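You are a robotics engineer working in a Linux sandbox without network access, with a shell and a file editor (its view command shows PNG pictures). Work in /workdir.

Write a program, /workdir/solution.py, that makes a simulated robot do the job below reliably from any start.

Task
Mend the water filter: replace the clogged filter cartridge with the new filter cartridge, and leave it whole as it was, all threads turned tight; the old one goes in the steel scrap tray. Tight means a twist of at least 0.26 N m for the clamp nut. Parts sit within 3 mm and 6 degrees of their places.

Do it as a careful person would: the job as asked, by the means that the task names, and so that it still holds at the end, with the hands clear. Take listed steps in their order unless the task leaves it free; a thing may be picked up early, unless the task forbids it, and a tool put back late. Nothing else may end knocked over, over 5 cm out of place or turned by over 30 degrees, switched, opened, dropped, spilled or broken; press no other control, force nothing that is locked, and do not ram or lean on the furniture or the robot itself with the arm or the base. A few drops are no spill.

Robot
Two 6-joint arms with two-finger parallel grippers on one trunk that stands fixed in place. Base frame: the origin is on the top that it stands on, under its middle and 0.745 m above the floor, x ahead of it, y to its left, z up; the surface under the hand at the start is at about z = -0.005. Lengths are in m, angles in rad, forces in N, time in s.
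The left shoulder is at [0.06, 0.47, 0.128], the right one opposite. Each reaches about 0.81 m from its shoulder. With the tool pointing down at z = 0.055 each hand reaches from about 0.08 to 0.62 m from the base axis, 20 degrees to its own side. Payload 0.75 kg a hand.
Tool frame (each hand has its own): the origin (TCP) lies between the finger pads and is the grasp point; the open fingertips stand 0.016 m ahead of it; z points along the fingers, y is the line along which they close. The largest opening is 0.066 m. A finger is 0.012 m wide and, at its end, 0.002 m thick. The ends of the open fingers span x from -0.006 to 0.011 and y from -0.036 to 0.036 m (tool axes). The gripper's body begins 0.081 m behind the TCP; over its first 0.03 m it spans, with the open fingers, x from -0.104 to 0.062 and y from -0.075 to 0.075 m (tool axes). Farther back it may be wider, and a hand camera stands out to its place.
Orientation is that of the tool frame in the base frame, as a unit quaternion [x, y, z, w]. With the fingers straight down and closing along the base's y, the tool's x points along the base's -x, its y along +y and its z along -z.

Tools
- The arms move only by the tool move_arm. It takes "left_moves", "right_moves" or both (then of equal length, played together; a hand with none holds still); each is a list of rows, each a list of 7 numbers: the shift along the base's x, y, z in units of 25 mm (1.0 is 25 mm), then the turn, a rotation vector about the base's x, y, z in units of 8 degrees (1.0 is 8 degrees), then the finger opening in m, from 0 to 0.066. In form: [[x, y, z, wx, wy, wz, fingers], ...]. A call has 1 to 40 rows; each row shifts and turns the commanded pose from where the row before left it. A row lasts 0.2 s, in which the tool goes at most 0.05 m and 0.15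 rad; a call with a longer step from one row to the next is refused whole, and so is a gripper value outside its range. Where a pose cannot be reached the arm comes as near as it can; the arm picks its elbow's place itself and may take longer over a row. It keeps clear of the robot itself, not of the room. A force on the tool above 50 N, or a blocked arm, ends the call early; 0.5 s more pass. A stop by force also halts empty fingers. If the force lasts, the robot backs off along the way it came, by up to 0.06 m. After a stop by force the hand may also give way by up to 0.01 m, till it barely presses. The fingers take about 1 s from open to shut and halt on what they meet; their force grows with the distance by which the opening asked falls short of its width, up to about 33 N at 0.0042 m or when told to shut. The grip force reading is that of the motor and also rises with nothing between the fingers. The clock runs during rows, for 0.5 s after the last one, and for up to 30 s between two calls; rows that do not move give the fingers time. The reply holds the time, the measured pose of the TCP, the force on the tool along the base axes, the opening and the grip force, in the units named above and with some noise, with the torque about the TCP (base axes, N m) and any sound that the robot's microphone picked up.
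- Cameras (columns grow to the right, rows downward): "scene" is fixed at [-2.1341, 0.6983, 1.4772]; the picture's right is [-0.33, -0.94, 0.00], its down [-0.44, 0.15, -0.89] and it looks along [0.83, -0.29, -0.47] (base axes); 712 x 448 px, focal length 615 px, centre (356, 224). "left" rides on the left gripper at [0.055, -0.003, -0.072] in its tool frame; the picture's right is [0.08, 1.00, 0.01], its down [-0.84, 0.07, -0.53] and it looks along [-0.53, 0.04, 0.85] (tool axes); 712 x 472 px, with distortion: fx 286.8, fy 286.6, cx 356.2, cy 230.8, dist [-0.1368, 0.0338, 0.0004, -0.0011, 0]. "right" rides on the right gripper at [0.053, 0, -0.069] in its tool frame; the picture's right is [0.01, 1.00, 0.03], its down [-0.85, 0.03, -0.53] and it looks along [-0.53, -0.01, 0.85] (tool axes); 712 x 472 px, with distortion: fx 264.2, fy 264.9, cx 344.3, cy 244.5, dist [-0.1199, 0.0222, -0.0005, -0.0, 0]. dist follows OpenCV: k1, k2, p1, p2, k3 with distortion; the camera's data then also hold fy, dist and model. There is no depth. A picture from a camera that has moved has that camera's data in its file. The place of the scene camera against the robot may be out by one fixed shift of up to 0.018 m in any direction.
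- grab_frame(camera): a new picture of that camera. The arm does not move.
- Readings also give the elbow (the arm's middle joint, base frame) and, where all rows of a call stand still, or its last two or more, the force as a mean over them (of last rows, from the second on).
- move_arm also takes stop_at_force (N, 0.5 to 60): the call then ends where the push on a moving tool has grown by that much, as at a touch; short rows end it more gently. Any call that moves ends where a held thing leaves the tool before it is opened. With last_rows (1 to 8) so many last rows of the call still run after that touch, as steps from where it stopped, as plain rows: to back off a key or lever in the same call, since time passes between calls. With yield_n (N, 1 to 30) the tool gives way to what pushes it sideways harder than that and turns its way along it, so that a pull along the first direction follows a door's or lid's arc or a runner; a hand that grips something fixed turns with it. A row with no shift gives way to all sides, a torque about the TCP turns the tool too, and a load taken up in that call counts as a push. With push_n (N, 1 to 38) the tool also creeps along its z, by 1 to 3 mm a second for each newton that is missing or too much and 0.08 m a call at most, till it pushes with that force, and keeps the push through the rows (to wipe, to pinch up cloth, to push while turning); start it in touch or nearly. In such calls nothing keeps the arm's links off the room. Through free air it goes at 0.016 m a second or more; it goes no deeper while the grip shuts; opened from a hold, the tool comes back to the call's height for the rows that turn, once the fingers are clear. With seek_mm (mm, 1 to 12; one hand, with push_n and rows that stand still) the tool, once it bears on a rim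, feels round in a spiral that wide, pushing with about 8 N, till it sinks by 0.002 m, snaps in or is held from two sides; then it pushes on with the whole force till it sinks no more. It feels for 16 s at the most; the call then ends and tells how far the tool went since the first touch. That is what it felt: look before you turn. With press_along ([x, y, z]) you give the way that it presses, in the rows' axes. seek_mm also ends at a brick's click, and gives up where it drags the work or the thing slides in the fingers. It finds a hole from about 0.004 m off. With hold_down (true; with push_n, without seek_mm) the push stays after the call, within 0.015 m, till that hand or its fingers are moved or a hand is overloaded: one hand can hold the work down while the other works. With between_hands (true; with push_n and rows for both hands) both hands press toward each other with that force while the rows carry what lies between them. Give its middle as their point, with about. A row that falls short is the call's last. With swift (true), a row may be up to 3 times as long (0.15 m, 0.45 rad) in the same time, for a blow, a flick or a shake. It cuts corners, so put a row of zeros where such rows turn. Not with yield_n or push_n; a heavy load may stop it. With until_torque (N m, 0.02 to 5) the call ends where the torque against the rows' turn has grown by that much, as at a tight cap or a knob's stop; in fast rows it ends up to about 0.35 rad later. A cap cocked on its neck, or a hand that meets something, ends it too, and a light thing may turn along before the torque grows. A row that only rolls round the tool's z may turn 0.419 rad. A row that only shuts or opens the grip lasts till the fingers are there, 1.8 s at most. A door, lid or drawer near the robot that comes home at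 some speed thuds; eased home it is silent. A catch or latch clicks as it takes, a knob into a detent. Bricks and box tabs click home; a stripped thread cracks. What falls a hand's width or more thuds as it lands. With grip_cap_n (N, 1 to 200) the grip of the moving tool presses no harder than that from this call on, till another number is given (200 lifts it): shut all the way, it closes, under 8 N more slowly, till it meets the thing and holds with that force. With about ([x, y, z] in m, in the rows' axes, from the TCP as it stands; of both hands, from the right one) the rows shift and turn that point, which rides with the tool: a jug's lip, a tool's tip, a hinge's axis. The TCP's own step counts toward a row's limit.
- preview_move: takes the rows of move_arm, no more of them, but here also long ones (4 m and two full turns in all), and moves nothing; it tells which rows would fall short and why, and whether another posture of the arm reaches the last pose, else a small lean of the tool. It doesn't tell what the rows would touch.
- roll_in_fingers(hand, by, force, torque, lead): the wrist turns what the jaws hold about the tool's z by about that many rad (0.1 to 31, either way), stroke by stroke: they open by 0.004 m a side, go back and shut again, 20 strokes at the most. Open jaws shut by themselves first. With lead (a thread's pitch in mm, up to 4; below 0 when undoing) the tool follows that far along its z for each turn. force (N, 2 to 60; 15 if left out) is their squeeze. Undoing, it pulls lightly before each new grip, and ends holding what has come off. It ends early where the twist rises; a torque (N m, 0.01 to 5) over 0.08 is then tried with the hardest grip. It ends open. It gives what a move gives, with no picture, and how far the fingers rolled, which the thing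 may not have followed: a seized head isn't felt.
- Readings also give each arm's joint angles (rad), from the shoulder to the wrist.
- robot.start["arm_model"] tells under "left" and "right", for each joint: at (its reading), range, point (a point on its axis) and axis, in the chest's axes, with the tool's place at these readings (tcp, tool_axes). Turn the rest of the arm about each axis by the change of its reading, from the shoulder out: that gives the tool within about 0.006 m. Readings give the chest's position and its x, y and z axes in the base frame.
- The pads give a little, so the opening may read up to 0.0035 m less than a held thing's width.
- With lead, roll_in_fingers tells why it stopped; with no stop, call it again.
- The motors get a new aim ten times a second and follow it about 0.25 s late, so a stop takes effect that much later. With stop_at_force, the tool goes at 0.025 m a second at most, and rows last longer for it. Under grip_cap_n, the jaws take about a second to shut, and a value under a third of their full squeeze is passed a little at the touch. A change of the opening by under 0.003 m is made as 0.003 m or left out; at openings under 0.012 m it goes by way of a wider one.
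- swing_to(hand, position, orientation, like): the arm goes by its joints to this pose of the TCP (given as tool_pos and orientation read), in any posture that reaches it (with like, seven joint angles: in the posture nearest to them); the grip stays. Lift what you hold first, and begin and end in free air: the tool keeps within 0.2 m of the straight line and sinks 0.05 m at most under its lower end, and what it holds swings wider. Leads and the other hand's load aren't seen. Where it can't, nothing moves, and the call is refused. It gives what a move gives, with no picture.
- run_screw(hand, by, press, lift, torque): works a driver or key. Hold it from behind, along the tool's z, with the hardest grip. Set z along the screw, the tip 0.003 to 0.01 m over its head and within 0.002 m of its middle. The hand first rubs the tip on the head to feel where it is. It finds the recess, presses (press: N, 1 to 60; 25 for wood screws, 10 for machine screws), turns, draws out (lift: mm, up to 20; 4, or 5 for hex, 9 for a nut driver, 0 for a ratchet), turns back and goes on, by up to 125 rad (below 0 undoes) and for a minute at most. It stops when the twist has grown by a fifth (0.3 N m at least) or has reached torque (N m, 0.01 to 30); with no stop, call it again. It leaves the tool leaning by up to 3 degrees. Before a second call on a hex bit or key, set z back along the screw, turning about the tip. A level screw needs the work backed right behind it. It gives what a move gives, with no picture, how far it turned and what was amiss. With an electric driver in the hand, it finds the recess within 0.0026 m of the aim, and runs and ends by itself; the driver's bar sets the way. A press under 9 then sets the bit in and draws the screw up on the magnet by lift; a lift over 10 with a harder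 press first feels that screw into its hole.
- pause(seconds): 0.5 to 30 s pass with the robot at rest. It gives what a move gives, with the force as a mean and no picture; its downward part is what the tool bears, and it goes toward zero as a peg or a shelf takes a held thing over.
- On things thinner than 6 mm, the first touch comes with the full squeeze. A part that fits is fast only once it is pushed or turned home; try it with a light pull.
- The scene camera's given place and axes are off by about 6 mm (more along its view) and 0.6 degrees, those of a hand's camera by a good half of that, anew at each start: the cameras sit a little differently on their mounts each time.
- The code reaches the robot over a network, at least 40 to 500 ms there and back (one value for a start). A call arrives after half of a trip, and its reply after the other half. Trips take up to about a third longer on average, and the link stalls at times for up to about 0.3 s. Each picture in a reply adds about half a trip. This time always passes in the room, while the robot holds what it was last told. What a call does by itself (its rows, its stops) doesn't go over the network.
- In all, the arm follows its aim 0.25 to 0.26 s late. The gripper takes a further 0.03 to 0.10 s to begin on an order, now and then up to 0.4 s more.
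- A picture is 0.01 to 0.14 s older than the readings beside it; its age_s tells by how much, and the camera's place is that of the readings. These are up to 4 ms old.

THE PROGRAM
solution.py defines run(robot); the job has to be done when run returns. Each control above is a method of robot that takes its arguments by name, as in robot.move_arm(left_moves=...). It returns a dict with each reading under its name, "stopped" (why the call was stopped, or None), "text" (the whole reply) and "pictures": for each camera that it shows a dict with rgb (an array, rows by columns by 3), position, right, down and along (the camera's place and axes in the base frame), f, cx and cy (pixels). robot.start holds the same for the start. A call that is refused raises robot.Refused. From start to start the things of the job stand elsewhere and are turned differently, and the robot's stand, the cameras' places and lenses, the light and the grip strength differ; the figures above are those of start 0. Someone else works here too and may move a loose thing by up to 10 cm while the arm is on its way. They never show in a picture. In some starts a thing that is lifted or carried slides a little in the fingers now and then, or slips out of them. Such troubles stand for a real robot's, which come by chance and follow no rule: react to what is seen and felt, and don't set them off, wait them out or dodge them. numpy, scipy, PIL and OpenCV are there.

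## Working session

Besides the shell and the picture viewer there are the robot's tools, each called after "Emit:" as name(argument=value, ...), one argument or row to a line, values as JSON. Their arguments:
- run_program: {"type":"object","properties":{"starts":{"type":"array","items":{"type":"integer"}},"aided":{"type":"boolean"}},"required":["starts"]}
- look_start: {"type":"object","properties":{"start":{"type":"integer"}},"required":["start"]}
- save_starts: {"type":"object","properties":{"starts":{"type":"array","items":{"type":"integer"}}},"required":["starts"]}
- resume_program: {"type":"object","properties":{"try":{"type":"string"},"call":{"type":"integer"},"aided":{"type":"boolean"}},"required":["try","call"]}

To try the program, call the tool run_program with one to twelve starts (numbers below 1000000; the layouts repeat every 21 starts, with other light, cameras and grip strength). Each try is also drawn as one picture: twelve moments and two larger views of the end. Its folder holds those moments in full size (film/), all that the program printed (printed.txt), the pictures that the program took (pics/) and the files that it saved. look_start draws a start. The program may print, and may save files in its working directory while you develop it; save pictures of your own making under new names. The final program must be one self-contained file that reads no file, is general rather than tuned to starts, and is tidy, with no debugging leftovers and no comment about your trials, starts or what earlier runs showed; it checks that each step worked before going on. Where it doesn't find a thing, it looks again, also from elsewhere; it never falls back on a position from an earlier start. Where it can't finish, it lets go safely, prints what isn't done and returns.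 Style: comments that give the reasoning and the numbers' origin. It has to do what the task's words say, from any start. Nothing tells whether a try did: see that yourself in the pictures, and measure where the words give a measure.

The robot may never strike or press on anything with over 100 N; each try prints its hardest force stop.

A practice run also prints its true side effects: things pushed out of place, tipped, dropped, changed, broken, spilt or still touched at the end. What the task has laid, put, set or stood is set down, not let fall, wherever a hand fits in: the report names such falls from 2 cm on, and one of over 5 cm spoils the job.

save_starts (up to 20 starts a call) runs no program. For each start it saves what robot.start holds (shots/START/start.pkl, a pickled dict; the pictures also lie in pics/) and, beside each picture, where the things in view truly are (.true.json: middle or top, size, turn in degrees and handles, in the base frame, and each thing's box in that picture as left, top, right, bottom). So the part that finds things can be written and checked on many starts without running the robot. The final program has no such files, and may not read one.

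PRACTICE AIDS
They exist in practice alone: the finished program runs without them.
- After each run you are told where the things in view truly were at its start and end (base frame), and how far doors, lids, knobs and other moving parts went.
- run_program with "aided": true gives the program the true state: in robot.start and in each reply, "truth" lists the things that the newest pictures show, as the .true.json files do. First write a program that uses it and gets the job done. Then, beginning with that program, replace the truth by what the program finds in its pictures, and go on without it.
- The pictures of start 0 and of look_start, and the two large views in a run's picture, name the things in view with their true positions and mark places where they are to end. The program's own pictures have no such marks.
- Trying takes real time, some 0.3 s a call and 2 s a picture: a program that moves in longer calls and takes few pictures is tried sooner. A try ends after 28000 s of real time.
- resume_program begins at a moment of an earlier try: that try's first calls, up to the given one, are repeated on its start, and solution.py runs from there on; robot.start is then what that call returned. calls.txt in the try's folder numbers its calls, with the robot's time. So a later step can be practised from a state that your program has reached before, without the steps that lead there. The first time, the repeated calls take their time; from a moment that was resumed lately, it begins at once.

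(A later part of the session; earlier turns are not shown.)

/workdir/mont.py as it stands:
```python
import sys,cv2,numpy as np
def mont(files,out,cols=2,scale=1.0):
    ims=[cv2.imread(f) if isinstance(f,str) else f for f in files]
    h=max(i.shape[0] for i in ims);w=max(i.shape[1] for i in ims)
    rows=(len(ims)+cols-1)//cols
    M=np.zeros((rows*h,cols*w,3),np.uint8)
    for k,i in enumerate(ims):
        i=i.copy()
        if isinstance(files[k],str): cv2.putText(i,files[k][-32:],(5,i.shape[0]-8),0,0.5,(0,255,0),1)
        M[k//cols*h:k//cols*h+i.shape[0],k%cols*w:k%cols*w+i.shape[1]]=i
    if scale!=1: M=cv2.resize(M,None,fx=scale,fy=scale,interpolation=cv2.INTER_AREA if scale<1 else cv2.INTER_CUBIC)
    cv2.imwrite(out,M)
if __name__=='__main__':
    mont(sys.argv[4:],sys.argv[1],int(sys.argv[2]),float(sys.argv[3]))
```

View /workdir/runs/002_start0/film.png

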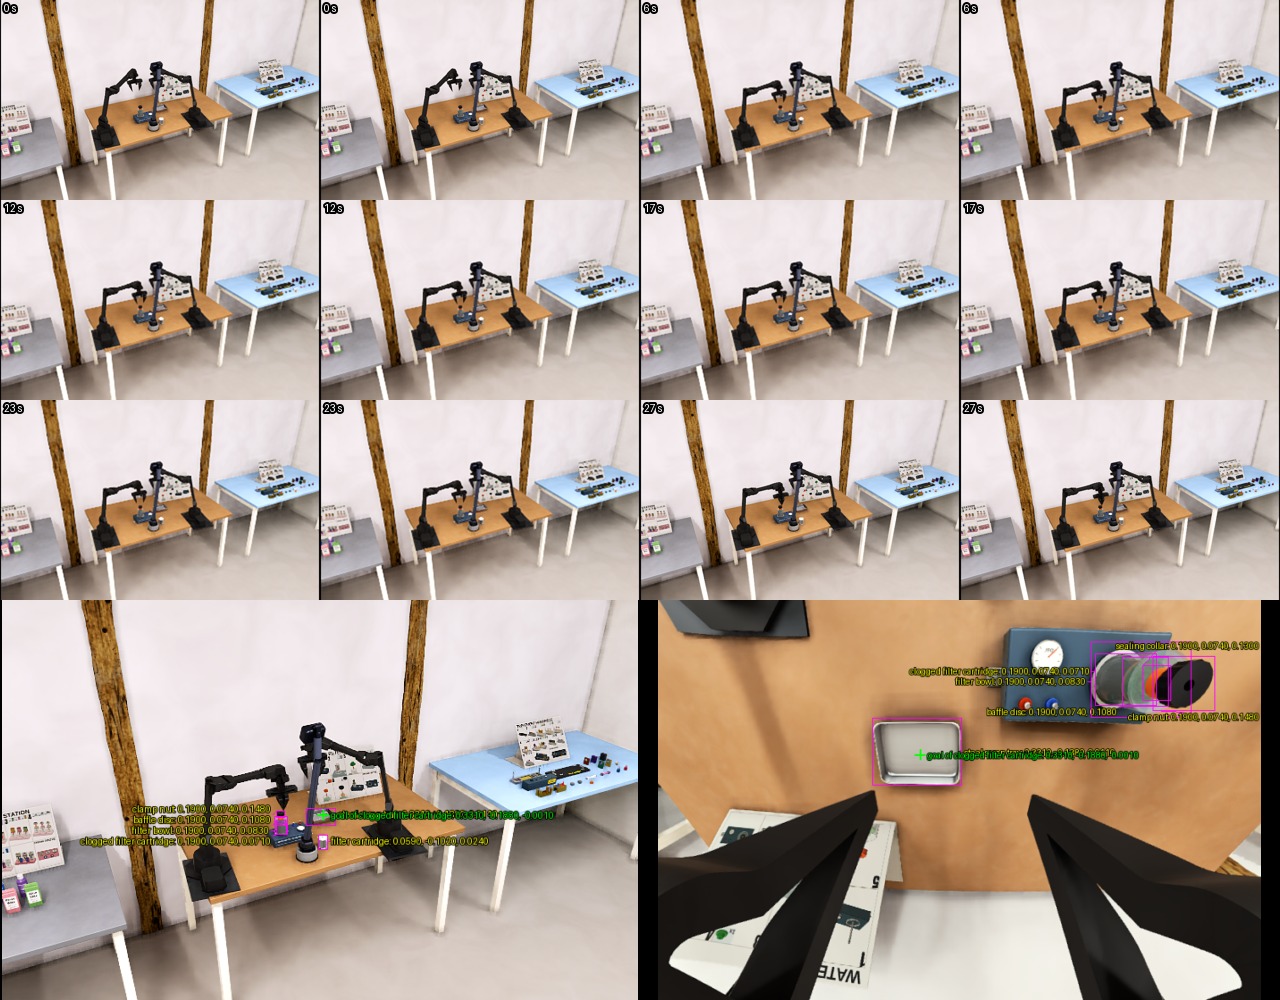

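```bash
cd /workdir; python3 mont.py v/a.png 2 1.2 runs/002_start0/pics/0{05,08,31,33}_left.png; python3 - <<'E'
import pickle
L=pickle.load(open('runs/002_start0/log.pkl','rb'))
for t,r in L:
    if t=='grab':
        print(r['text'],r.keys())
        for x in r['truth']:
            if 'box' in x: print(x['name'],x['box'])
E
```

```text
taken dict_keys(['stopped', 'text', 'taken', 'truth', 'pictures'])
taken dict_keys(['stopped', 'text', 'taken', 'truth', 'pictures'])
taken dict_keys(['stopped', 'text', 'taken', 'truth', 'pictures'])
taken dict_keys(['stopped', 'text', 'taken', 'truth', 'pictures'])
```

View /workdir/v/a.png

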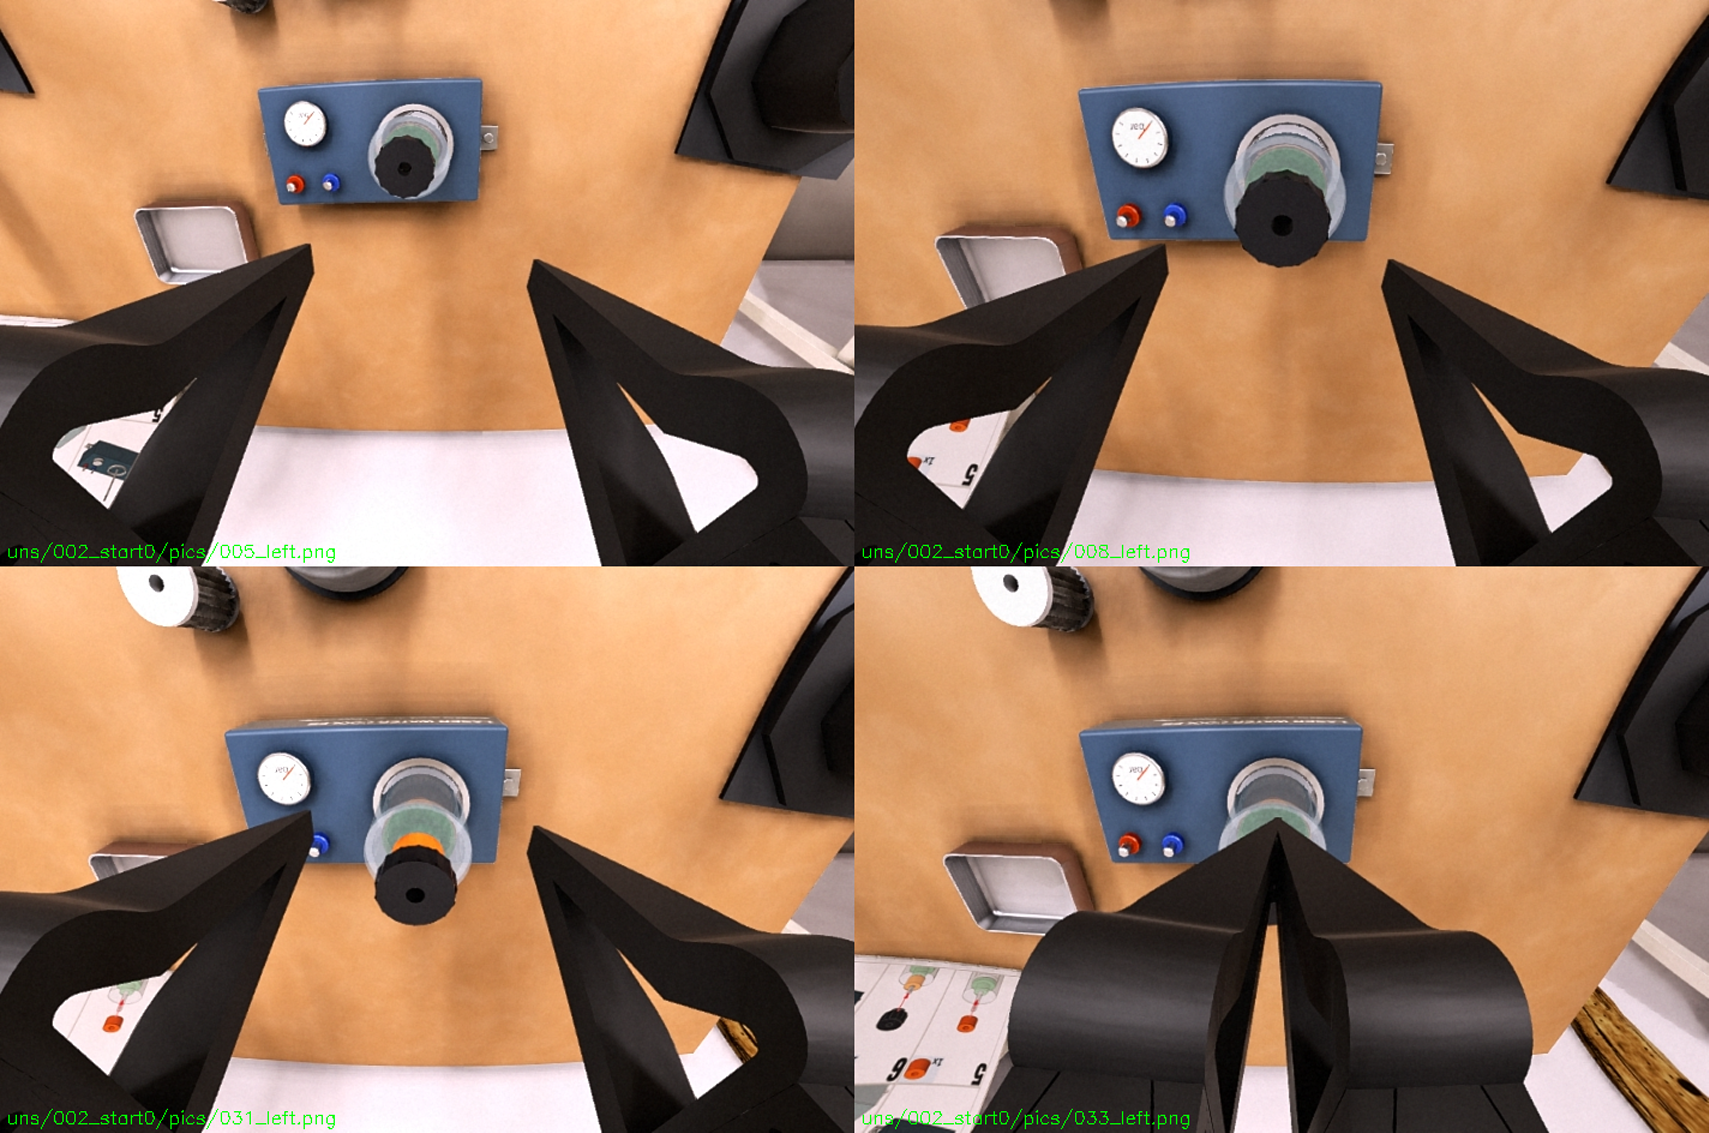

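```bash
cd /workdir; cat > solution.py <<'E'
import numpy as np, pickle, time, sys, os
from scipy.spatial.transform import Rotation as Rot
LOG=[]
DOWN=np.diag([-1.,1,-1])
def rv(v): return Rot.from_rotvec(v).as_matrix()
class Arm:
    def __init__(s,robot,side):
        s.robot,s.side=robot,side
        s.read(robot.start); s.cp,s.cR=s.p.copy(),s.R.copy(); s.op=0.066
        pic=robot.start['pictures'][side]
        s.camp=s.R.T@(pic['position']-s.p); s.cama=s.R.T@pic['along']
    def read(s,r):
        s.r=r; s.p=np.array(r[s.side+'_tool_pos']); s.R=Rot.from_quat(r[s.side+'_orientation']).as_matrix()
    def go(s,p,R=None,op=None):
        R=s.cR if R is None else R
        if op is not None: s.op=op
        d=np.array(p)-s.cp; w=Rot.from_matrix(R@s.cR.T).as_rotvec()
        n=int(max(1,np.ceil(np.linalg.norm(d)/0.03),np.ceil(np.linalg.norm(w)/0.13)))
        rows=[list(d/n/0.025)+list(np.degrees(w)/n/8)+[s.op]]*n+[[0]*6+[s.op]]*2
        r=s.robot.move_arm(**{s.side+'_moves':rows}); s.read(r); s.cp,s.cR=np.array(p,float),R
        print(s.side,np.round(p,3),np.round((s.p-p)*1000,1),np.round(np.degrees(Rot.from_matrix(s.R@R.T).as_rotvec()),1),r['stopped'],[k+str(r[k]) for k in r if 'short' in k])
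    def pic(s,tag=''):
        r=s.robot.grab_frame(camera=s.side)
        LOG.append(dict(side=s.side,tag=tag,pic=r['pictures'][s.side],r=s.r,cp=s.cp,cR=s.cR))
def run(robot):
    st=robot.start
    T={t['name']:t for t in st['truth']}
    c=np.array(T['clamp nut']['centre']);print(c)
    L,Rr=Arm(robot,'left'),Arm(robot,'right')
    Rr.go([0.25,-0.35,0.34],DOWN)
    L.go([c[0],c[1],0.3],DOWN);L.pic()
    for yaw in (0,-45,-90,-135):
        R=rv([0,0,np.radians(yaw)])@DOWN
        for z in (0.3,0.2):
            L.go([c[0],c[1],z],R);L.pic()
    L.go([c[0],c[1],0.3]);
    L.go([c[0],c[1],0.3],DOWN)
    for d in ([0,-0.12,0.25],[0.0,0.15,0.27],[-0.06,0.15,0.27],[0.05,0,0.3]):
        L.go([c[0]+d[0],c[1]+d[1],d[2]],DOWN);L.pic()
    tgt=np.array([c[0],c[1]-0.02,0.08])
    for yaw,tilt,dist in ((0,-30,0.3),(0,-55,0.3),(-90,0,0.3),(-90,25,0.25),(-180,0,0.28),(-180,30,0.22),(-180,45,0.2),(-135,30,0.22)):
        R=rv([0,0,np.radians(yaw)])@rv([0,-np.radians(tilt),0])@DOWN
        p=tgt-R@(L.cama*dist+np.array([0.25,0,0.15])*dist+L.camp)
        L.go([L.cp[0],L.cp[1],0.28])
        if abs(yaw)>0 and np.linalg.norm(Rot.from_matrix(R@L.cR.T).as_rotvec())>1.7:
            L.go([c[0],c[1],0.28],rv([0,0,np.radians(yaw+45)])@DOWN)
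        L.go([p[0],p[1],0.28],R)
        L.go(p,R);L.pic()
    L.go([L.cp[0],L.cp[1],0.3])
    L.go([0.3,0.35,0.3],rv([0,0,-1.57])@DOWN)
    for op in (0.066,0.04,0.02,0):
        L.go(L.cp,op=op);L.go(L.cp);L.pic('fingers')
    for p,yaw in (([0.2,-0.15,0.3],0),([0.2,-0.05,0.3],45),([0.2,-0.05,0.2],90),([0.2,-0.15,0.3],90),([0.3,-0.05,0.25],135)):
        Rr.go(p,rv([0,0,np.radians(yaw)])@DOWN);Rr.pic()
    pickle.dump(dict(log=LOG,start=st),open('log.pkl','wb'))
E
```

```text
(no output)
```

Emit:
run_program(
  starts=[0,1,7],
  aided=true,
)

```text
start 0: the program ran to its end; ended at 120 s after 86 calls; force stops 0; side effects: none; picture: runs/003_start0/film.png
truly, at the start (base frame, m): filter cartridge middle [0.059, -0.102, 0.024], turned 166.0 degrees; baffle disc middle [0.19, 0.074, 0.108], turned -83.0 degrees; filter bowl middle [0.19, 0.074, 0.083], turned -83.0 degrees; sealing collar middle [0.19, 0.074, 0.13], turned -83.0 degrees; clamp nut middle [0.19, 0.074, 0.148], turned -101.0 degrees; clogged filter cartridge middle [0.19, 0.074, 0.071], turned -83.0 degrees; steel scrap tray top [0.331, -0.188, -0.001], turned 95.0 degrees; mousse bottle middle [0.219, 0.224, 0.075], turned 11.0 degrees; steel scrap tray middle [0.331, -0.188, 0.011], turned 95.0 degrees
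truly, at the end (base frame, m): filter cartridge middle [0.059, -0.102, 0.024], turned 166.0 degrees; baffle disc middle [0.19, 0.074, 0.108], turned -83.0 degrees; filter bowl middle [0.19, 0.074, 0.083], turned -83.0 degrees; sealing collar middle [0.19, 0.074, 0.13], turned -83.0 degrees; clamp nut middle [0.19, 0.074, 0.148], turned -101.0 degrees; clogged filter cartridge middle [0.19, 0.074, 0.071], turned -83.0 degrees; steel scrap tray top [0.331, -0.188, -0.001], turned 95.0 degrees; steel scrap tray middle [0.331, -0.188, 0.011], turned 95.0 degrees; mousse bottle middle [0.219, 0.224, 0.075], turned 11.0 degrees
.4 -28.5   1. ] None []
left [0.359 0.044 0.234] [-80.7  34.  -10.9] [  0.5 -27.5   0.8] None []
left [0.359 0.044 0.28 ] [-81.8  35.9  -1.8] [ -0.5 -28.4   0.9] None []
left [0.19  0.074 0.28 ] [-82.2  34.3  -3.9] [-20.3 -18.8  -0.3] None []
left [0.18  0.083 0.28 ] [-82.7  32.8  -2.4] [-27.7   1.6  -0.2] None []
left [0.18  0.083 0.307] [-83.5  36.3  -3. ] [-27.7   1.7  -0.6] None []
left [0.18  0.083 0.28 ] [-82.6  34.2  -2.7] [-27.4   1.9  -0.5] None []
left [0.182 0.142 0.28 ] [-82.5  34.8   0. ] [-27.8   1.4  -1.4] None []
left [0.182 0.142 0.234] [-82.2  36.6   1.5] [-28.2   1.3  -1.3] None []
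left [0.182 0.142 0.28 ] [-82.6  36.4  -5.7] [-27.5   1.6  -1.2] None []
left [0.213 0.063 0.28 ] [-82.6  36.4  -1. ] [ 2.7 29.   0.1] None []
left [0.213 0.063 0.287] [-81.8  36.5  -1.7] [ 2.7 28.8 -0.1] None []
left [0.213 0.063 0.28 ] [-81.9  35.3   0.8] [ 2.5 29.  -0.1] None []
left [0.269 0.061 0.28 ] [-82.7  35.2  -1.9] [ 2.3 29.1 -0.9] None []
left [0.269 0.061 0.204] [-82.4  35.7   2.3] [ 1.9 28.9 -1.2] None []
left [0.269 0.061 0.28 ] [-80.9  32.9 -12.2] [ 3.4 30.  -0.8] None []
left [0.281 0.06  0.28 ] [-91.6  34.3  -2.5] [ 1.4 18.3 -0.7] None []
left [0.281 0.06  0.169] [-92.2  36.3   1.4] [ 1.2 18.8 -1. ] None []
left [0.281 0.06  0.28 ] [-90.4  32.6 -11.6] [ 2.7 19.6 -0.6] None []
left [0.241 0.115 0.28 ] [-89.8  34.4  -3.9] [-11.8  14.5  -0.9] None []
left [0.241 0.115 0.204] [-91.5  37.4   1.1] [-12.   13.7  -0.9] None []
left [0.241 0.115 0.3  ] [-90.9  34.6  -8.3] [-11.3  14.9  -0.7] None []
left [0.3  0.35 0.3 ] [-91.8  34.5  -1. ] [-18.4   2.3  -0.1] None []
left [0.3  0.35 0.3 ] [-91.8  34.5  -1. ] [-18.4   2.3  -0.1] None []
left [0.3  0.35 0.3 ] [-91.8  34.5  -1. ] [-18.4   2.3  -0.1] None []
left [0.3  0.35 0.3 ] [-91.6  35.8  -0.6] [-18.4   1.9  -0. ] None []
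left [0.3  0.35 0.3 ] [-91.6  35.8  -0.6] [-18.4   1.9  -0. ] None []
left [0.3  0.35 0.3 ] [-92.   35.7  -0.3] [-18.4   1.8  -0. ] None []
left [0.3  0.35 0.3 ] [-92.   35.7  -0.3] [-18.4   1.8  -0. ] None []
left [0.3  0.35 0.3 ] [-92.   35.6  -0.3] [-18.4   1.9   0. ] None []
left [0.3  0.35 0.3 ] [-92.   35.6  -0.3] [-18.4   1.9   0. ] None []
right [ 0.2  -0.15  0.3 ] [-1.2 -4.2  1.7] [-0.2  0.2  0.1] None []
right [ 0.2  -0.05  0.3 ] [ 0.4 -2.   0.1] [ 0.1  0.6 -0.3] None []
right [ 0.2  -0.05  0.2 ] [ 0.   0.3 -6.6] [-1.3  1.5 -0.3] None []
right [ 0.2  -0.15  0.3 ] [-0.3  2.2 -3.1] [-0.9  1.5 -0.2] None []
right [ 0.3  -0.05  0.25] [-1.3 -1.2 -0.2] [-1.1  1.6 -0.2] None []

start 1: the program ran to its end; ended at 108 s after 86 calls; force stops 0; side effects: none; picture: runs/003_start1/film.png
truly, at the start (base frame, m): filter cartridge middle [0.31, 0.006, 0.025], turned -33.0 degrees; baffle disc middle [0.155, 0.098, 0.102], turned -84.0 degrees; filter bowl middle [0.155, 0.098, 0.079], turned -84.0 degrees; clamp nut middle [0.155, 0.098, 0.137], turned -84.0 degrees; clogged filter cartridge middle [0.155, 0.098, 0.069], turned -84.0 degrees; steel scrap tray top [0.175, -0.184, 0.004], turned 138.0 degrees; steel scrap tray middle [0.175, -0.184, 0.015], turned 138.0 degrees; leaflet middle [0.433, -0.393, 0.124], turned -75.0 degrees
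truly, at the end (base frame, m): filter cartridge middle [0.31, 0.006, 0.025], turned -33.0 degrees; baffle disc middle [0.155, 0.098, 0.102], turned -84.0 degrees; filter bowl middle [0.155, 0.098, 0.079], turned -84.0 degrees; sealing collar middle [0.155, 0.098, 0.122], turned -84.0 degrees; clamp nut middle [0.155, 0.098, 0.137], turned -84.0 degrees; clogged filter cartridge middle [0.155, 0.098, 0.069], turned -84.0 degrees; steel scrap tray top [0.175, -0.184, 0.004], turned 138.0 degrees; steel scrap tray middle [0.175, -0.184, 0.015], turned 138.0 degrees; leaflet middle [0.433, -0.393, 0.124], turned -75.0 degrees
.3 -21.2   0.8] None []
left [0.297 0.055 0.242] [-64.6  -0.2 -10.2] [  1.2 -20.1   0.3] None []
left [0.297 0.055 0.28 ] [-66.2   2.1  -0.1] [  0.2 -20.8   0.7] None []
left [0.155 0.098 0.28 ] [-67.2  -1.6  -3.7] [-13.8 -14.   -0.3] None []
left [0.132 0.129 0.28 ] [-67.3  -1.6  -0.7] [-20.    1.    0.1] None []
left [0.132 0.129 0.289] [-67.3   0.1  -4.1] [-19.6   1.1  -0. ] None []
left [0.132 0.129 0.28 ] [-66.7   0.   -1.3] [-19.6   1.1  -0. ] None []
left [0.135 0.177 0.28 ] [-68.4   1.7   0.2] [-20.1   1.1  -0.4] None []
left [0.135 0.177 0.213] [-67.8   4.5   2.3] [-20.4   0.9  -0.5] None []
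left [0.135 0.177 0.28 ] [-68.5   3.4  -0.1] [-20.3   1.   -0.5] None []
left [0.199 0.1   0.28 ] [-66.5   3.2   0.1] [ 1.5 21.4  0.5] None []
left [0.199 0.1   0.27 ] [-66.5   2.2   1.1] [ 1.7 21.4  0.5] None []
left [0.199 0.1   0.28 ] [-66.2   3.6  -0.3] [ 1.6 21.2  0.2] None []
left [0.242 0.096 0.28 ] [-67.8   1.2   0.8] [ 1.7 21.2 -0.2] None []
left [0.242 0.096 0.185] [-68.5   1.    4.1] [ 1.5 21.2 -0.3] None []
left [0.242 0.096 0.28 ] [-65.9  -1.7  -7.8] [ 2.6 22.1 -0.2] None []
left [0.247 0.094 0.28 ] [-67.1  -0.2   1.8] [ 0.9 20.8 -0.8] None []
left [0.247 0.094 0.151] [-68.8   2.2   3.1] [ 1.2 21.2 -1. ] None []
left [0.247 0.094 0.28 ] [-64.2  -1.2 -10.4] [ 2.6 22.2 -0.4] None []
left [0.204 0.152 0.28 ] [-65.8   0.7  -0.8] [-13.5  16.4  -0.7] None []
left [0.204 0.152 0.185] [-68.2   3.7   5.2] [-13.9  15.3  -0.6] None []
left [0.204 0.152 0.3  ] [-66.3   2.   -5.8] [-13.3  16.2   0. ] None []
left [0.3  0.35 0.3 ] [-68.5   2.1  -1.5] [-20.8   2.4   0.1] None []
left [0.3  0.35 0.3 ] [-68.4   2.1  -1.5] [-20.8   2.4   0.1] None []
left [0.3  0.35 0.3 ] [-68.4   2.1  -1.5] [-20.8   2.4   0.1] None []
left [0.3  0.35 0.3 ] [-68.5   2.1  -1.1] [-20.9   2.3   0.1] None []
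left [0.3  0.35 0.3 ] [-68.5   2.1  -1.1] [-20.9   2.3   0.1] None []
left [0.3  0.35 0.3 ] [-68.9   2.1  -0.5] [-20.9   2.2   0. ] None []
left [0.3  0.35 0.3 ] [-68.9   2.1  -0.5] [-20.9   2.2   0. ] None []
left [0.3  0.35 0.3 ] [-69.2   2.2  -0.1] [-20.9   2.    0. ] None []
left [0.3  0.35 0.3 ] [-69.2   2.2  -0.1] [-20.9   2.    0. ] None []
right [ 0.2  -0.15  0.3 ] [-0.8 -2.3  2.8] [-0.1  0.3  0.2] None []
right [ 0.2  -0.05  0.3 ] [ 0.5 -1.3  3.1] [-0.   0.6 -0.6] None []
right [ 0.2  -0.05  0.2 ] [ 0.1  0.1 -5.6] [-1.6  1.6 -0.5] None []
right [ 0.2  -0.15  0.3 ] [-0.3  1.5 -2.8] [-1.5  1.6 -0.2] None []
right [ 0.3  -0.05  0.25] [-0.4 -2.8  1.4] [-1.3  1.7  0.1] None []

start 7: the program ran to its end; ended at 125 s after 86 calls; force stops 0; side effects: none; picture: runs/003_start7/film.png
truly, at the start (base frame, m): filter cartridge middle [0.182, -0.17, 0.025], turned 83.0 degrees; baffle disc middle [0.208, 0.102, 0.111], turned -96.0 degrees; filter bowl middle [0.208, 0.102, 0.085], turned -96.0 degrees; sealing collar middle [0.208, 0.102, 0.133], turned -96.0 degrees; clamp nut middle [0.208, 0.102, 0.152], turned 49.0 degrees; clogged filter cartridge middle [0.208, 0.102, 0.074], turned -96.0 degrees; steel scrap tray top [0.216, -0.341, -0.001], turned -110.0 degrees; steel scrap tray middle [0.216, -0.341, 0.009], turned -110.0 degrees; leaflet middle [0.4, -0.498, 0.133], turned -95.0 degrees
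truly, at the end (base frame, m): filter cartridge middle [0.182, -0.17, 0.025], turned 83.0 degrees; baffle disc middle [0.208, 0.102, 0.111], turned -96.0 degrees; filter bowl middle [0.208, 0.102, 0.085], turned -96.0 degrees; sealing collar middle [0.208, 0.102, 0.133], turned -96.0 degrees; clamp nut middle [0.208, 0.102, 0.152], turned 49.0 degrees; clogged filter cartridge middle [0.208, 0.102, 0.074], turned -96.0 degrees; steel scrap tray middle [0.216, -0.341, 0.009], turned -110.0 degrees
  -9.4] [ -0.4 -28.2   1. ] None []
left [0.37  0.076 0.238] [-79.1   7.7 -17.7] [  0.4 -27.3   0.8] None []
left [0.37  0.076 0.28 ] [-80.3   9.4  -9.3] [ -0.5 -28.2   0.8] None []
left [0.208 0.102 0.28 ] [-81.1   6.6 -10.3] [-20.2 -18.8  -0.7] None []
left [0.202 0.118 0.28 ] [-79.8   6.2  -9.8] [-27.6   1.7  -0.2] None []
left [0.202 0.118 0.304] [-81.6   8.6 -12.3] [-27.3   2.   -0.7] None []
left [0.202 0.118 0.28 ] [-80.4   7.3 -10.5] [-27.1   1.9  -0.3] None []
left [0.202 0.175 0.28 ] [-81.5   8.2  -7.5] [-27.7   1.5  -0.9] None []
left [0.202 0.175 0.229] [-81.3  10.   -4.3] [-28.3   1.3  -0.8] None []
left [0.202 0.175 0.28 ] [-81.3   9.8 -12. ] [-27.5   1.5  -0.7] None []
left [0.238 0.088 0.28 ] [-80.6   8.4  -9.5] [ 2.5 29.1  0.1] None []
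left [0.238 0.088 0.284] [-80.1   8.5  -9. ] [ 2.5 29.   0.2] None []
left [0.238 0.088 0.28 ] [-80.   8.  -6.] [ 2.3 29.   0.1] None []
left [0.291 0.088 0.28 ] [-84.9   8.  -10. ] [ 1.9 27.  -0.4] None []
left [0.291 0.088 0.199] [-84.8   8.3  -6.6] [ 1.6 27.  -0.8] None []
left [0.291 0.088 0.28 ] [-82.9   5.7 -20.3] [ 2.9 27.9 -0.2] None []
left [0.301 0.088 0.28 ] [-92.9   5.6 -16.1] [ 1.9 14.6 -0.5] None []
left [0.301 0.088 0.163] [-95.    8.7  -7.2] [ 1.1 14.3 -1. ] None []
left [0.301 0.088 0.28 ] [-92.2   5.9 -22. ] [ 2.4 15.3 -0.4] None []
left [0.263 0.145 0.28 ] [-93.4   7.9 -12.2] [-8.4 11.5 -0.8] None []
left [0.263 0.145 0.199] [-94.7  10.2  -6.6] [-8.8 10.6 -0.8] None []
left [0.263 0.145 0.3  ] [-93.1   7.6 -16.8] [-8.  11.4 -0.2] None []
left [0.3  0.35 0.3 ] [-93.9   8.   -7.3] [-14.    1.1  -0. ] None []
left [0.3  0.35 0.3 ] [-93.9   8.   -7.3] [-14.    1.1  -0. ] None []
left [0.3  0.35 0.3 ] [-93.9   8.   -7.3] [-14.    1.1  -0. ] None []
left [0.3  0.35 0.3 ] [-94.2   9.4  -7.3] [-13.9   1.2  -0. ] None []
left [0.3  0.35 0.3 ] [-94.2   9.4  -7.3] [-13.9   1.2  -0. ] None []
left [0.3  0.35 0.3 ] [-94.2   9.4  -7.3] [-13.9   1.4  -0. ] None []
left [0.3  0.35 0.3 ] [-94.2   9.4  -7.3] [-13.9   1.4  -0. ] None []
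left [0.3  0.35 0.3 ] [-94.2   9.4  -7.3] [-13.9   1.4  -0. ] None []
left [0.3  0.35 0.3 ] [-94.2   9.4  -7.3] [-13.9   1.4  -0. ] None []
right [ 0.2  -0.15  0.3 ] [-1.1 -3.3  1.7] [-0.3 -0.3  0.1] None []
right [ 0.2  -0.05  0.3 ] [ 0.  -0.6  0.3] [ 0.   0.3 -0.1] None []
right [ 0.2  -0.05  0.2 ] [-1.1 -0.3 -8.3] [-1.2  1.4 -0.2] None []
right [ 0.2  -0.15  0.3 ] [ 0.2  2.4 -4.8] [-1.   1.5 -0.3] None []
right [ 0.3  -0.05  0.25] [-0.2 -2.1  0.8] [-0.9  1.6 -0.3] None []
```

```bash
cd /workdir; ls runs; cat runs/003*/printed.txt
```

```text
002_start0
003_start0
003_start1
003_start7
[0.19  0.074 0.148]
right [ 0.25 -0.35  0.34] [2.5 1.  4.1] [ 0.2 -0.1 -0.1] None []
left [0.19  0.074 0.3  ] [ 0.4 -3.9 -5.3] [ 1.   0.  -0.1] None []
left [0.19  0.074 0.3  ] [ 0.4 -3.9 -5.3] [ 1.   0.  -0.1] None []
left [0.19  0.074 0.2  ] [-0.6  0.8 -4.7] [1.  0.  0.1] None []
left [0.19  0.074 0.3  ] [-1.5  1.   1.3] [-0.2  0.4  0.1] None []
left [0.19  0.074 0.2  ] [-0.2  0.2 -5.3] [0.7 0.7 0.2] None []
left [0.19  0.074 0.3  ] [-1.2  1.1  1.3] [ 0.5  1.5 -0. ] None []
left [0.19  0.074 0.2  ] [-0.8  0.3 -4.5] [ 1.2  1.7 -0. ] None []
left [0.19  0.074 0.3  ] [-0.6  1.3  1.8] [1.3 1.4 0.2] None []
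left [0.19  0.074 0.2  ] [ 0.9  0.8 -4.2] [2.3 1.7 0.3] None []
left [0.19  0.074 0.3  ] [-0.5  1.8  1.3] [ 1.3  1.3 -0.1] None []
left [0.19  0.074 0.3  ] [ 0.9 -1.8 -4.7] [0.5 0.  0. ] None []
left [ 0.19  -0.046  0.25 ] [ 1.  24.9  5.1] [ 0.3 -0.1  0. ] None []
left [0.19  0.224 0.27 ] [-0.6 25.2 11.2] [-0.3 -0.3  0. ] None []
left [0.13  0.224 0.27 ] [ 0.  24.9 12.1] [-0.5 -0.3  0.1] None []
left [0.24  0.074 0.3  ] [-2.  26.5 10.6] [-0.2 -0.3  0. ] None []
left [0.24  0.074 0.28 ] [-0.6 24.2  4.3] [0.7 0.2 0. ] None []
left [0.278 0.044 0.28 ] [-10.7  33.6   8.8] [-0.4 -6.6  0.6] None []
left [0.278 0.044 0.291] [-11.   33.9  -0.9] [-0.3 -6.5  0.7] None []
left [0.278 0.044 0.28 ] [-9.1 30.9 -9.8] [ 0.5 -5.6  0.7] None []
left [0.359 0.044 0.28 ] [-81.3  35.3  -2. ] [ -0.4 -28.5   1. ] None []
left [0.359 0.044 0.234] [-80.7  34.  -10.9] [  0.5 -27.5   0.8] None []
left [0.359 0.044 0.28 ] [-81.8  35.9  -1.8] [ -0.5 -28.4   0.9] None []
left [0.19  0.074 0.28 ] [-82.2  34.3  -3.9] [-20.3 -18.8  -0.3] None []
left [0.18  0.083 0.28 ] [-82.7  32.8  -2.4] [-27.7   1.6  -0.2] None []
left [0.18  0.083 0.307] [-83.5  36.3  -3. ] [-27.7   1.7  -0.6] None []
left [0.18  0.083 0.28 ] [-82.6  34.2  -2.7] [-27.4   1.9  -0.5] None []
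left [0.182 0.142 0.28 ] [-82.5  34.8   0. ] [-27.8   1.4  -1.4] None []
left [0.182 0.142 0.234] [-82.2  36.6   1.5] [-28.2   1.3  -1.3] None []
left [0.182 0.142 0.28 ] [-82.6  36.4  -5.7] [-27.5   1.6  -1.2] None []
left [0.213 0.063 0.28 ] [-82.6  36.4  -1. ] [ 2.7 29.   0.1] None []
left [0.213 0.063 0.287] [-81.8  36.5  -1.7] [ 2.7 28.8 -0.1] None []
left [0.213 0.063 0.28 ] [-81.9  35.3   0.8] [ 2.5 29.  -0.1] None []
left [0.269 0.061 0.28 ] [-82.7  35.2  -1.9] [ 2.3 29.1 -0.9] None []
left [0.269 0.061 0.204] [-82.4  35.7   2.3] [ 1.9 28.9 -1.2] None []
left [0.269 0.061 0.28 ] [-80.9  32.9 -12.2] [ 3.4 30.  -0.8] None []
left [0.281 0.06  0.28 ] [-91.6  34.3  -2.5] [ 1.4 18.3 -0.7] None []
left [0.281 0.06  0.169] [-92.2  36.3   1.4] [ 1.2 18.8 -1. ] None []
left [0.281 0.06  0.28 ] [-90.4  32.6 -11.6] [ 2.7 19.6 -0.6] None []
left [0.241 0.115 0.28 ] [-89.8  34.4  -3.9] [-11.8  14.5  -0.9] None []
left [0.241 0.115 0.204] [-91.5  37.4   1.1] [-12.   13.7  -0.9] None []
left [0.241 0.115 0.3  ] [-90.9  34.6  -8.3] [-11.3  14.9  -0.7] None []
left [0.3  0.35 0.3 ] [-91.8  34.5  -1. ] [-18.4   2.3  -0.1] None []
left [0.3  0.35 0.3 ] [-91.8  34.5  -1. ] [-18.4   2.3  -0.1] None []
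left [0.3  0.35 0.3 ] [-91.8  34.5  -1. ] [-18.4   2.3  -0.1] None []
left [0.3  0.35 0.3 ] [-91.6  35.8  -0.6] [-18.4   1.9  -0. ] None []
left [0.3  0.35 0.3 ] [-91.6  35.8  -0.6] [-18.4   1.9  -0. ] None []
left [0.3  0.35 0.3 ] [-92.   35.7  -0.3] [-18.4   1.8  -0. ] None []
left [0.3  0.35 0.3 ] [-92.   35.7  -0.3] [-18.4   1.8  -0. ] None []
left [0.3  0.35 0.3 ] [-92.   35.6  -0.3] [-18.4   1.9   0. ] None []
left [0.3  0.35 0.3 ] [-92.   35.6  -0.3] [-18.4   1.9   0. ] None []
right [ 0.2  -0.15  0.3 ] [-1.2 -4.2  1.7] [-0.2  0.2  0.1] None []
right [ 0.2  -0.05  0.3 ] [ 0.4 -2.   0.1] [ 0.1  0.6 -0.3] None []
right [ 0.2  -0.05  0.2 ] [ 0.   0.3 -6.6] [-1.3  1.5 -0.3] None []
right [ 0.2  -0.15  0.3 ] [-0.3  2.2 -3.1] [-0.9  1.5 -0.2] None []
right [ 0.3  -0.05  0.25] [-1.3 -1.2 -0.2] [-1.1  1.6 -0.2] None []
[0.155 0.098 0.137]
right [ 0.25 -0.35  0.34] [1.2 2.2 4.6] [0.5 0.2 0. ] None []
left [0.155 0.098 0.3  ] [-1.2  0.3  1.4] [ 0.1 -0.5 -0.2] None []
left [0.155 0.098 0.3  ] [-1.2  0.3  1.4] [ 0.1 -0.5 -0.2] None []
left [0.155 0.098 0.2  ] [-1.8  0.6 -4.7] [ 1.  -0.2 -0.3] None []
left [0.155 0.098 0.3  ] [-1.   0.8  0.3] [-0.2  0.1 -0.2] None []
left [0.155 0.098 0.2  ] [-1.3 -1.5 -3.2] [ 0.4  0.3 -0.3] None []
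left [0.155 0.098 0.3  ] [-0.7  1.9  0.8] [ 0.2  0.9 -0.2] None []
left [0.155 0.098 0.2  ] [-1.   0.9 -5.3] [ 1.   1.1 -0.1] None []
left [0.155 0.098 0.3  ] [-0.7 -0.7  0.4] [0.9 1.4 0.2] None []
left [0.155 0.098 0.2  ] [-0.3 -1.8 -4.9] [1.9 1.5 0.2] None []
left [0.155 0.098 0.3  ] [0.4 0.6 0.1] [0.9 1.1 0. ] None []
left [0.155 0.098 0.3  ] [ 0.1 -1.5 -4.6] [ 0.8 -0.3  0. ] None []
left [ 0.155 -0.022  0.25 ] [ 0.3 -0.1 -0.2] [ 0.1 -0.5  0. ] None []
left [0.155 0.248 0.27 ] [ 0.4 -4.2  2.2] [ 0.  -0.6  0.1] None []
left [0.095 0.248 0.27 ] [ 0.  -4.1  2.7] [ 0.  -0.6  0.1] None []
left [0.205 0.098 0.3  ] [-0.9  3.3  1.4] [ 0.1 -0.6  0.1] None []
left [0.205 0.098 0.28 ] [ 0.1  0.1 -2.6] [ 0.8 -0.3  0. ] None []
left [0.215 0.055 0.28 ] [-0.7  0.7  0.8] [ 0.2 -0.3  0.2] None []
left [0.215 0.055 0.287] [0.1 1.1 0.8] [ 0.2 -0.3  0.2] None []
left [0.215 0.055 0.28 ] [ 1.2 -1.1 -4.7] [0.9 0.3 0.1] None []
left [0.297 0.055 0.28 ] [-65.4   2.3  -0.7] [  0.3 -21.2   0.8] None []
left [0.297 0.055 0.242] [-64.6  -0.2 -10.2] [  1.2 -20.1   0.3] None []
left [0.297 0.055 0.28 ] [-66.2   2.1  -0.1] [  0.2 -20.8   0.7] None []
left [0.155 0.098 0.28 ] [-67.2  -1.6  -3.7] [-13.8 -14.   -0.3] None []
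left [0.132 0.129 0.28 ] [-67.3  -1.6  -0.7] [-20.    1.    0.1] None []
left [0.132 0.129 0.289] [-67.3   0.1  -4.1] [-19.6   1.1  -0. ] None []
left [0.132 0.129 0.28 ] [-66.7   0.   -1.3] [-19.6   1.1  -0. ] None []
left [0.135 0.177 0.28 ] [-68.4   1.7   0.2] [-20.1   1.1  -0.4] None []
left [0.135 0.177 0.213] [-67.8   4.5   2.3] [-20.4   0.9  -0.5] None []
left [0.135 0.177 0.28 ] [-68.5   3.4  -0.1] [-20.3   1.   -0.5] None []
left [0.199 0.1   0.28 ] [-66.5   3.2   0.1] [ 1.5 21.4  0.5] None []
left [0.199 0.1   0.27 ] [-66.5   2.2   1.1] [ 1.7 21.4  0.5] None []
left [0.199 0.1   0.28 ] [-66.2   3.6  -0.3] [ 1.6 21.2  0.2] None []
left [0.242 0.096 0.28 ] [-67.8   1.2   0.8] [ 1.7 21.2 -0.2] None []
left [0.242 0.096 0.185] [-68.5   1.    4.1] [ 1.5 21.2 -0.3] None []
left [0.242 0.096 0.28 ] [-65.9  -1.7  -7.8] [ 2.6 22.1 -0.2] None []
left [0.247 0.094 0.28 ] [-67.1  -0.2   1.8] [ 0.9 20.8 -0.8] None []
left [0.247 0.094 0.151] [-68.8   2.2   3.1] [ 1.2 21.2 -1. ] None []
left [0.247 0.094 0.28 ] [-64.2  -1.2 -10.4] [ 2.6 22.2 -0.4] None []
left [0.204 0.152 0.28 ] [-65.8   0.7  -0.8] [-13.5  16.4  -0.7] None []
left [0.204 0.152 0.185] [-68.2   3.7   5.2] [-13.9  15.3  -0.6] None []
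left [0.204 0.152 0.3  ] [-66.3   2.   -5.8] [-13.3  16.2   0. ] None []
left [0.3  0.35 0.3 ] [-68.5   2.1  -1.5] [-20.8   2.4   0.1] None []
left [0.3  0.35 0.3 ] [-68.4   2.1  -1.5] [-20.8   2.4   0.1] None []
left [0.3  0.35 0.3 ] [-68.4   2.1  -1.5] [-20.8   2.4   0.1] None []
left [0.3  0.35 0.3 ] [-68.5   2.1  -1.1] [-20.9   2.3   0.1] None []
left [0.3  0.35 0.3 ] [-68.5   2.1  -1.1] [-20.9   2.3   0.1] None []
left [0.3  0.35 0.3 ] [-68.9   2.1  -0.5] [-20.9   2.2   0. ] None []
left [0.3  0.35 0.3 ] [-68.9   2.1  -0.5] [-20.9   2.2   0. ] None []
left [0.3  0.35 0.3 ] [-69.2   2.2  -0.1] [-20.9   2.    0. ] None []
left [0.3  0.35 0.3 ] [-69.2   2.2  -0.1] [-20.9   2.    0. ] None []
right [ 0.2  -0.15  0.3 ] [-0.8 -2.3  2.8] [-0.1  0.3  0.2] None []
right [ 0.2  -0.05  0.3 ] [ 0.5 -1.3  3.1] [-0.   0.6 -0.6] None []
right [ 0.2  -0.05  0.2 ] [ 0.1  0.1 -5.6] [-1.6  1.6 -0.5] None []
right [ 0.2  -0.15  0.3 ] [-0.3  1.5 -2.8] [-1.5  1.6 -0.2] None []
right [ 0.3  -0.05  0.25] [-0.4 -2.8  1.4] [-1.3  1.7  0.1] None []
[0.208 0.102 0.152]
right [ 0.25 -0.35  0.34] [ 1.6 -0.6  2.9] [ 0.1 -0.1 -0.1] None []
left [0.208 0.102 0.3  ] [ 0.5 -1.8 -3.1] [ 0.9  0.3 -0.2] None []
left [0.208 0.102 0.3  ] [ 0.5 -1.8 -3.1] [ 0.9  0.3 -0.2] None []
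left [0.208 0.102 0.2  ] [ 0.   1.5 -1.8] [0.8 0.2 0. ] None []
left [0.208 0.102 0.3  ] [-1.7  2.7  2.3] [-0.1  0.9  0.1] None []
left [0.208 0.102 0.2  ] [-0.7  1.4 -1.6] [0.7 1.3 0.1] None []
left [0.208 0.102 0.3  ] [-1.3  2.2  1.7] [ 0.4  1.5 -0. ] None []
left [0.208 0.102 0.2  ] [-0.8  2.3 -2.3] [0.9 1.9 0.2] None []
left [0.208 0.102 0.3  ] [-1.   1.8  2.4] [ 1.3  1.7 -0.2] None []
left [0.208 0.102 0.2  ] [-0.4  1.2 -2.3] [2.  2.1 0.1] None []
left [0.208 0.102 0.3  ] [-1.4  3.   1.4] [ 1.2  1.6 -0.4] None []
left [0.208 0.102 0.3  ] [ 0.6 -1.  -2.1] [ 0.3  0.5 -0.2] None []
left [ 0.208 -0.018  0.25 ] [-0.8  0.8  0.7] [-0.2  0.1 -0.3] None []
left [0.208 0.252 0.27 ] [ 0.7 -1.2  3.7] [-0.5  0.   0. ] None []
left [0.148 0.252 0.27 ] [ 0.7 -0.7  5. ] [-0.6  0.  -0.2] None []
left [0.258 0.102 0.3  ] [-1.4  2.   1.3] [-0.3  0.1  0. ] None []
left [0.258 0.102 0.28 ] [ 0.3 -0.8 -4.2] [0.6 0.5 0.1] None []
left [0.288 0.076 0.28 ] [-6.9  7.2  1.4] [-0.3 -6.   0.6] None []
left [0.288 0.076 0.292] [ -7.3   7.5 -10.1] [-0.2 -5.9  0.6] None []
left [0.288 0.076 0.28 ] [ -6.2   5.4 -16.5] [ 0.6 -5.   0.5] None []
left [0.37  0.076 0.28 ] [-79.7   9.2  -9.4] [ -0.4 -28.2   1. ] None []
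left [0.37  0.076 0.238] [-79.1   7.7 -17.7] [  0.4 -27.3   0.8] None []
left [0.37  0.076 0.28 ] [-80.3   9.4  -9.3] [ -0.5 -28.2   0.8] None []
left [0.208 0.102 0.28 ] [-81.1   6.6 -10.3] [-20.2 -18.8  -0.7] None []
left [0.202 0.118 0.28 ] [-79.8   6.2  -9.8] [-27.6   1.7  -0.2] None []
left [0.202 0.118 0.304] [-81.6   8.6 -12.3] [-27.3   2.   -0.7] None []
left [0.202 0.118 0.28 ] [-80.4   7.3 -10.5] [-27.1   1.9  -0.3] None []
left [0.202 0.175 0.28 ] [-81.5   8.2  -7.5] [-27.7   1.5  -0.9] None []
left [0.202 0.175 0.229] [-81.3  10.   -4.3] [-28.3   1.3  -0.8] None []
left [0.202 0.175 0.28 ] [-81.3   9.8 -12. ] [-27.5   1.5  -0.7] None []
left [0.238 0.088 0.28 ] [-80.6   8.4  -9.5] [ 2.5 29.1  0.1] None []
left [0.238 0.088 0.284] [-80.1   8.5  -9. ] [ 2.5 29.   0.2] None []
left [0.238 0.088 0.28 ] [-80.   8.  -6.] [ 2.3 29.   0.1] None []
left [0.291 0.088 0.28 ] [-84.9   8.  -10. ] [ 1.9 27.  -0.4] None []
left [0.291 0.088 0.199] [-84.8   8.3  -6.6] [ 1.6 27.  -0.8] None []
left [0.291 0.088 0.28 ] [-82.9   5.7 -20.3] [ 2.9 27.9 -0.2] None []
left [0.301 0.088 0.28 ] [-92.9   5.6 -16.1] [ 1.9 14.6 -0.5] None []
left [0.301 0.088 0.163] [-95.    8.7  -7.2] [ 1.1 14.3 -1. ] None []
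left [0.301 0.088 0.28 ] [-92.2   5.9 -22. ] [ 2.4 15.3 -0.4] None []
left [0.263 0.145 0.28 ] [-93.4   7.9 -12.2] [-8.4 11.5 -0.8] None []
left [0.263 0.145 0.199] [-94.7  10.2  -6.6] [-8.8 10.6 -0.8] None []
left [0.263 0.145 0.3  ] [-93.1   7.6 -16.8] [-8.  11.4 -0.2] None []
left [0.3  0.35 0.3 ] [-93.9   8.   -7.3] [-14.    1.1  -0. ] None []
left [0.3  0.35 0.3 ] [-93.9   8.   -7.3] [-14.    1.1  -0. ] None []
left [0.3  0.35 0.3 ] [-93.9   8.   -7.3] [-14.    1.1  -0. ] None []
left [0.3  0.35 0.3 ] [-94.2   9.4  -7.3] [-13.9   1.2  -0. ] None []
left [0.3  0.35 0.3 ] [-94.2   9.4  -7.3] [-13.9   1.2  -0. ] None []
left [0.3  0.35 0.3 ] [-94.2   9.4  -7.3] [-13.9   1.4  -0. ] None []
left [0.3  0.35 0.3 ] [-94.2   9.4  -7.3] [-13.9   1.4  -0. ] None []
left [0.3  0.35 0.3 ] [-94.2   9.4  -7.3] [-13.9   1.4  -0. ] None []
left [0.3  0.35 0.3 ] [-94.2   9.4  -7.3] [-13.9   1.4  -0. ] None []
right [ 0.2  -0.15  0.3 ] [-1.1 -3.3  1.7] [-0.3 -0.3  0.1] None []
right [ 0.2  -0.05  0.3 ] [ 0.  -0.6  0.3] [ 0.   0.3 -0.1] None []
right [ 0.2  -0.05  0.2 ] [-1.1 -0.3 -8.3] [-1.2  1.4 -0.2] None []
right [ 0.2  -0.15  0.3 ] [ 0.2  2.4 -4.8] [-1.   1.5 -0.3] None []
right [ 0.3  -0.05  0.25] [-0.2 -2.1  0.8] [-0.9  1.6 -0.3] None []
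```

```bash
cd /workdir; ls runs/003_start7/pics/*.png | wc -l; python3 mont.py v/a.png 5 0.55 $(ls runs/003_start7/pics/*.png | tail -n +4)
```

```text
33
```

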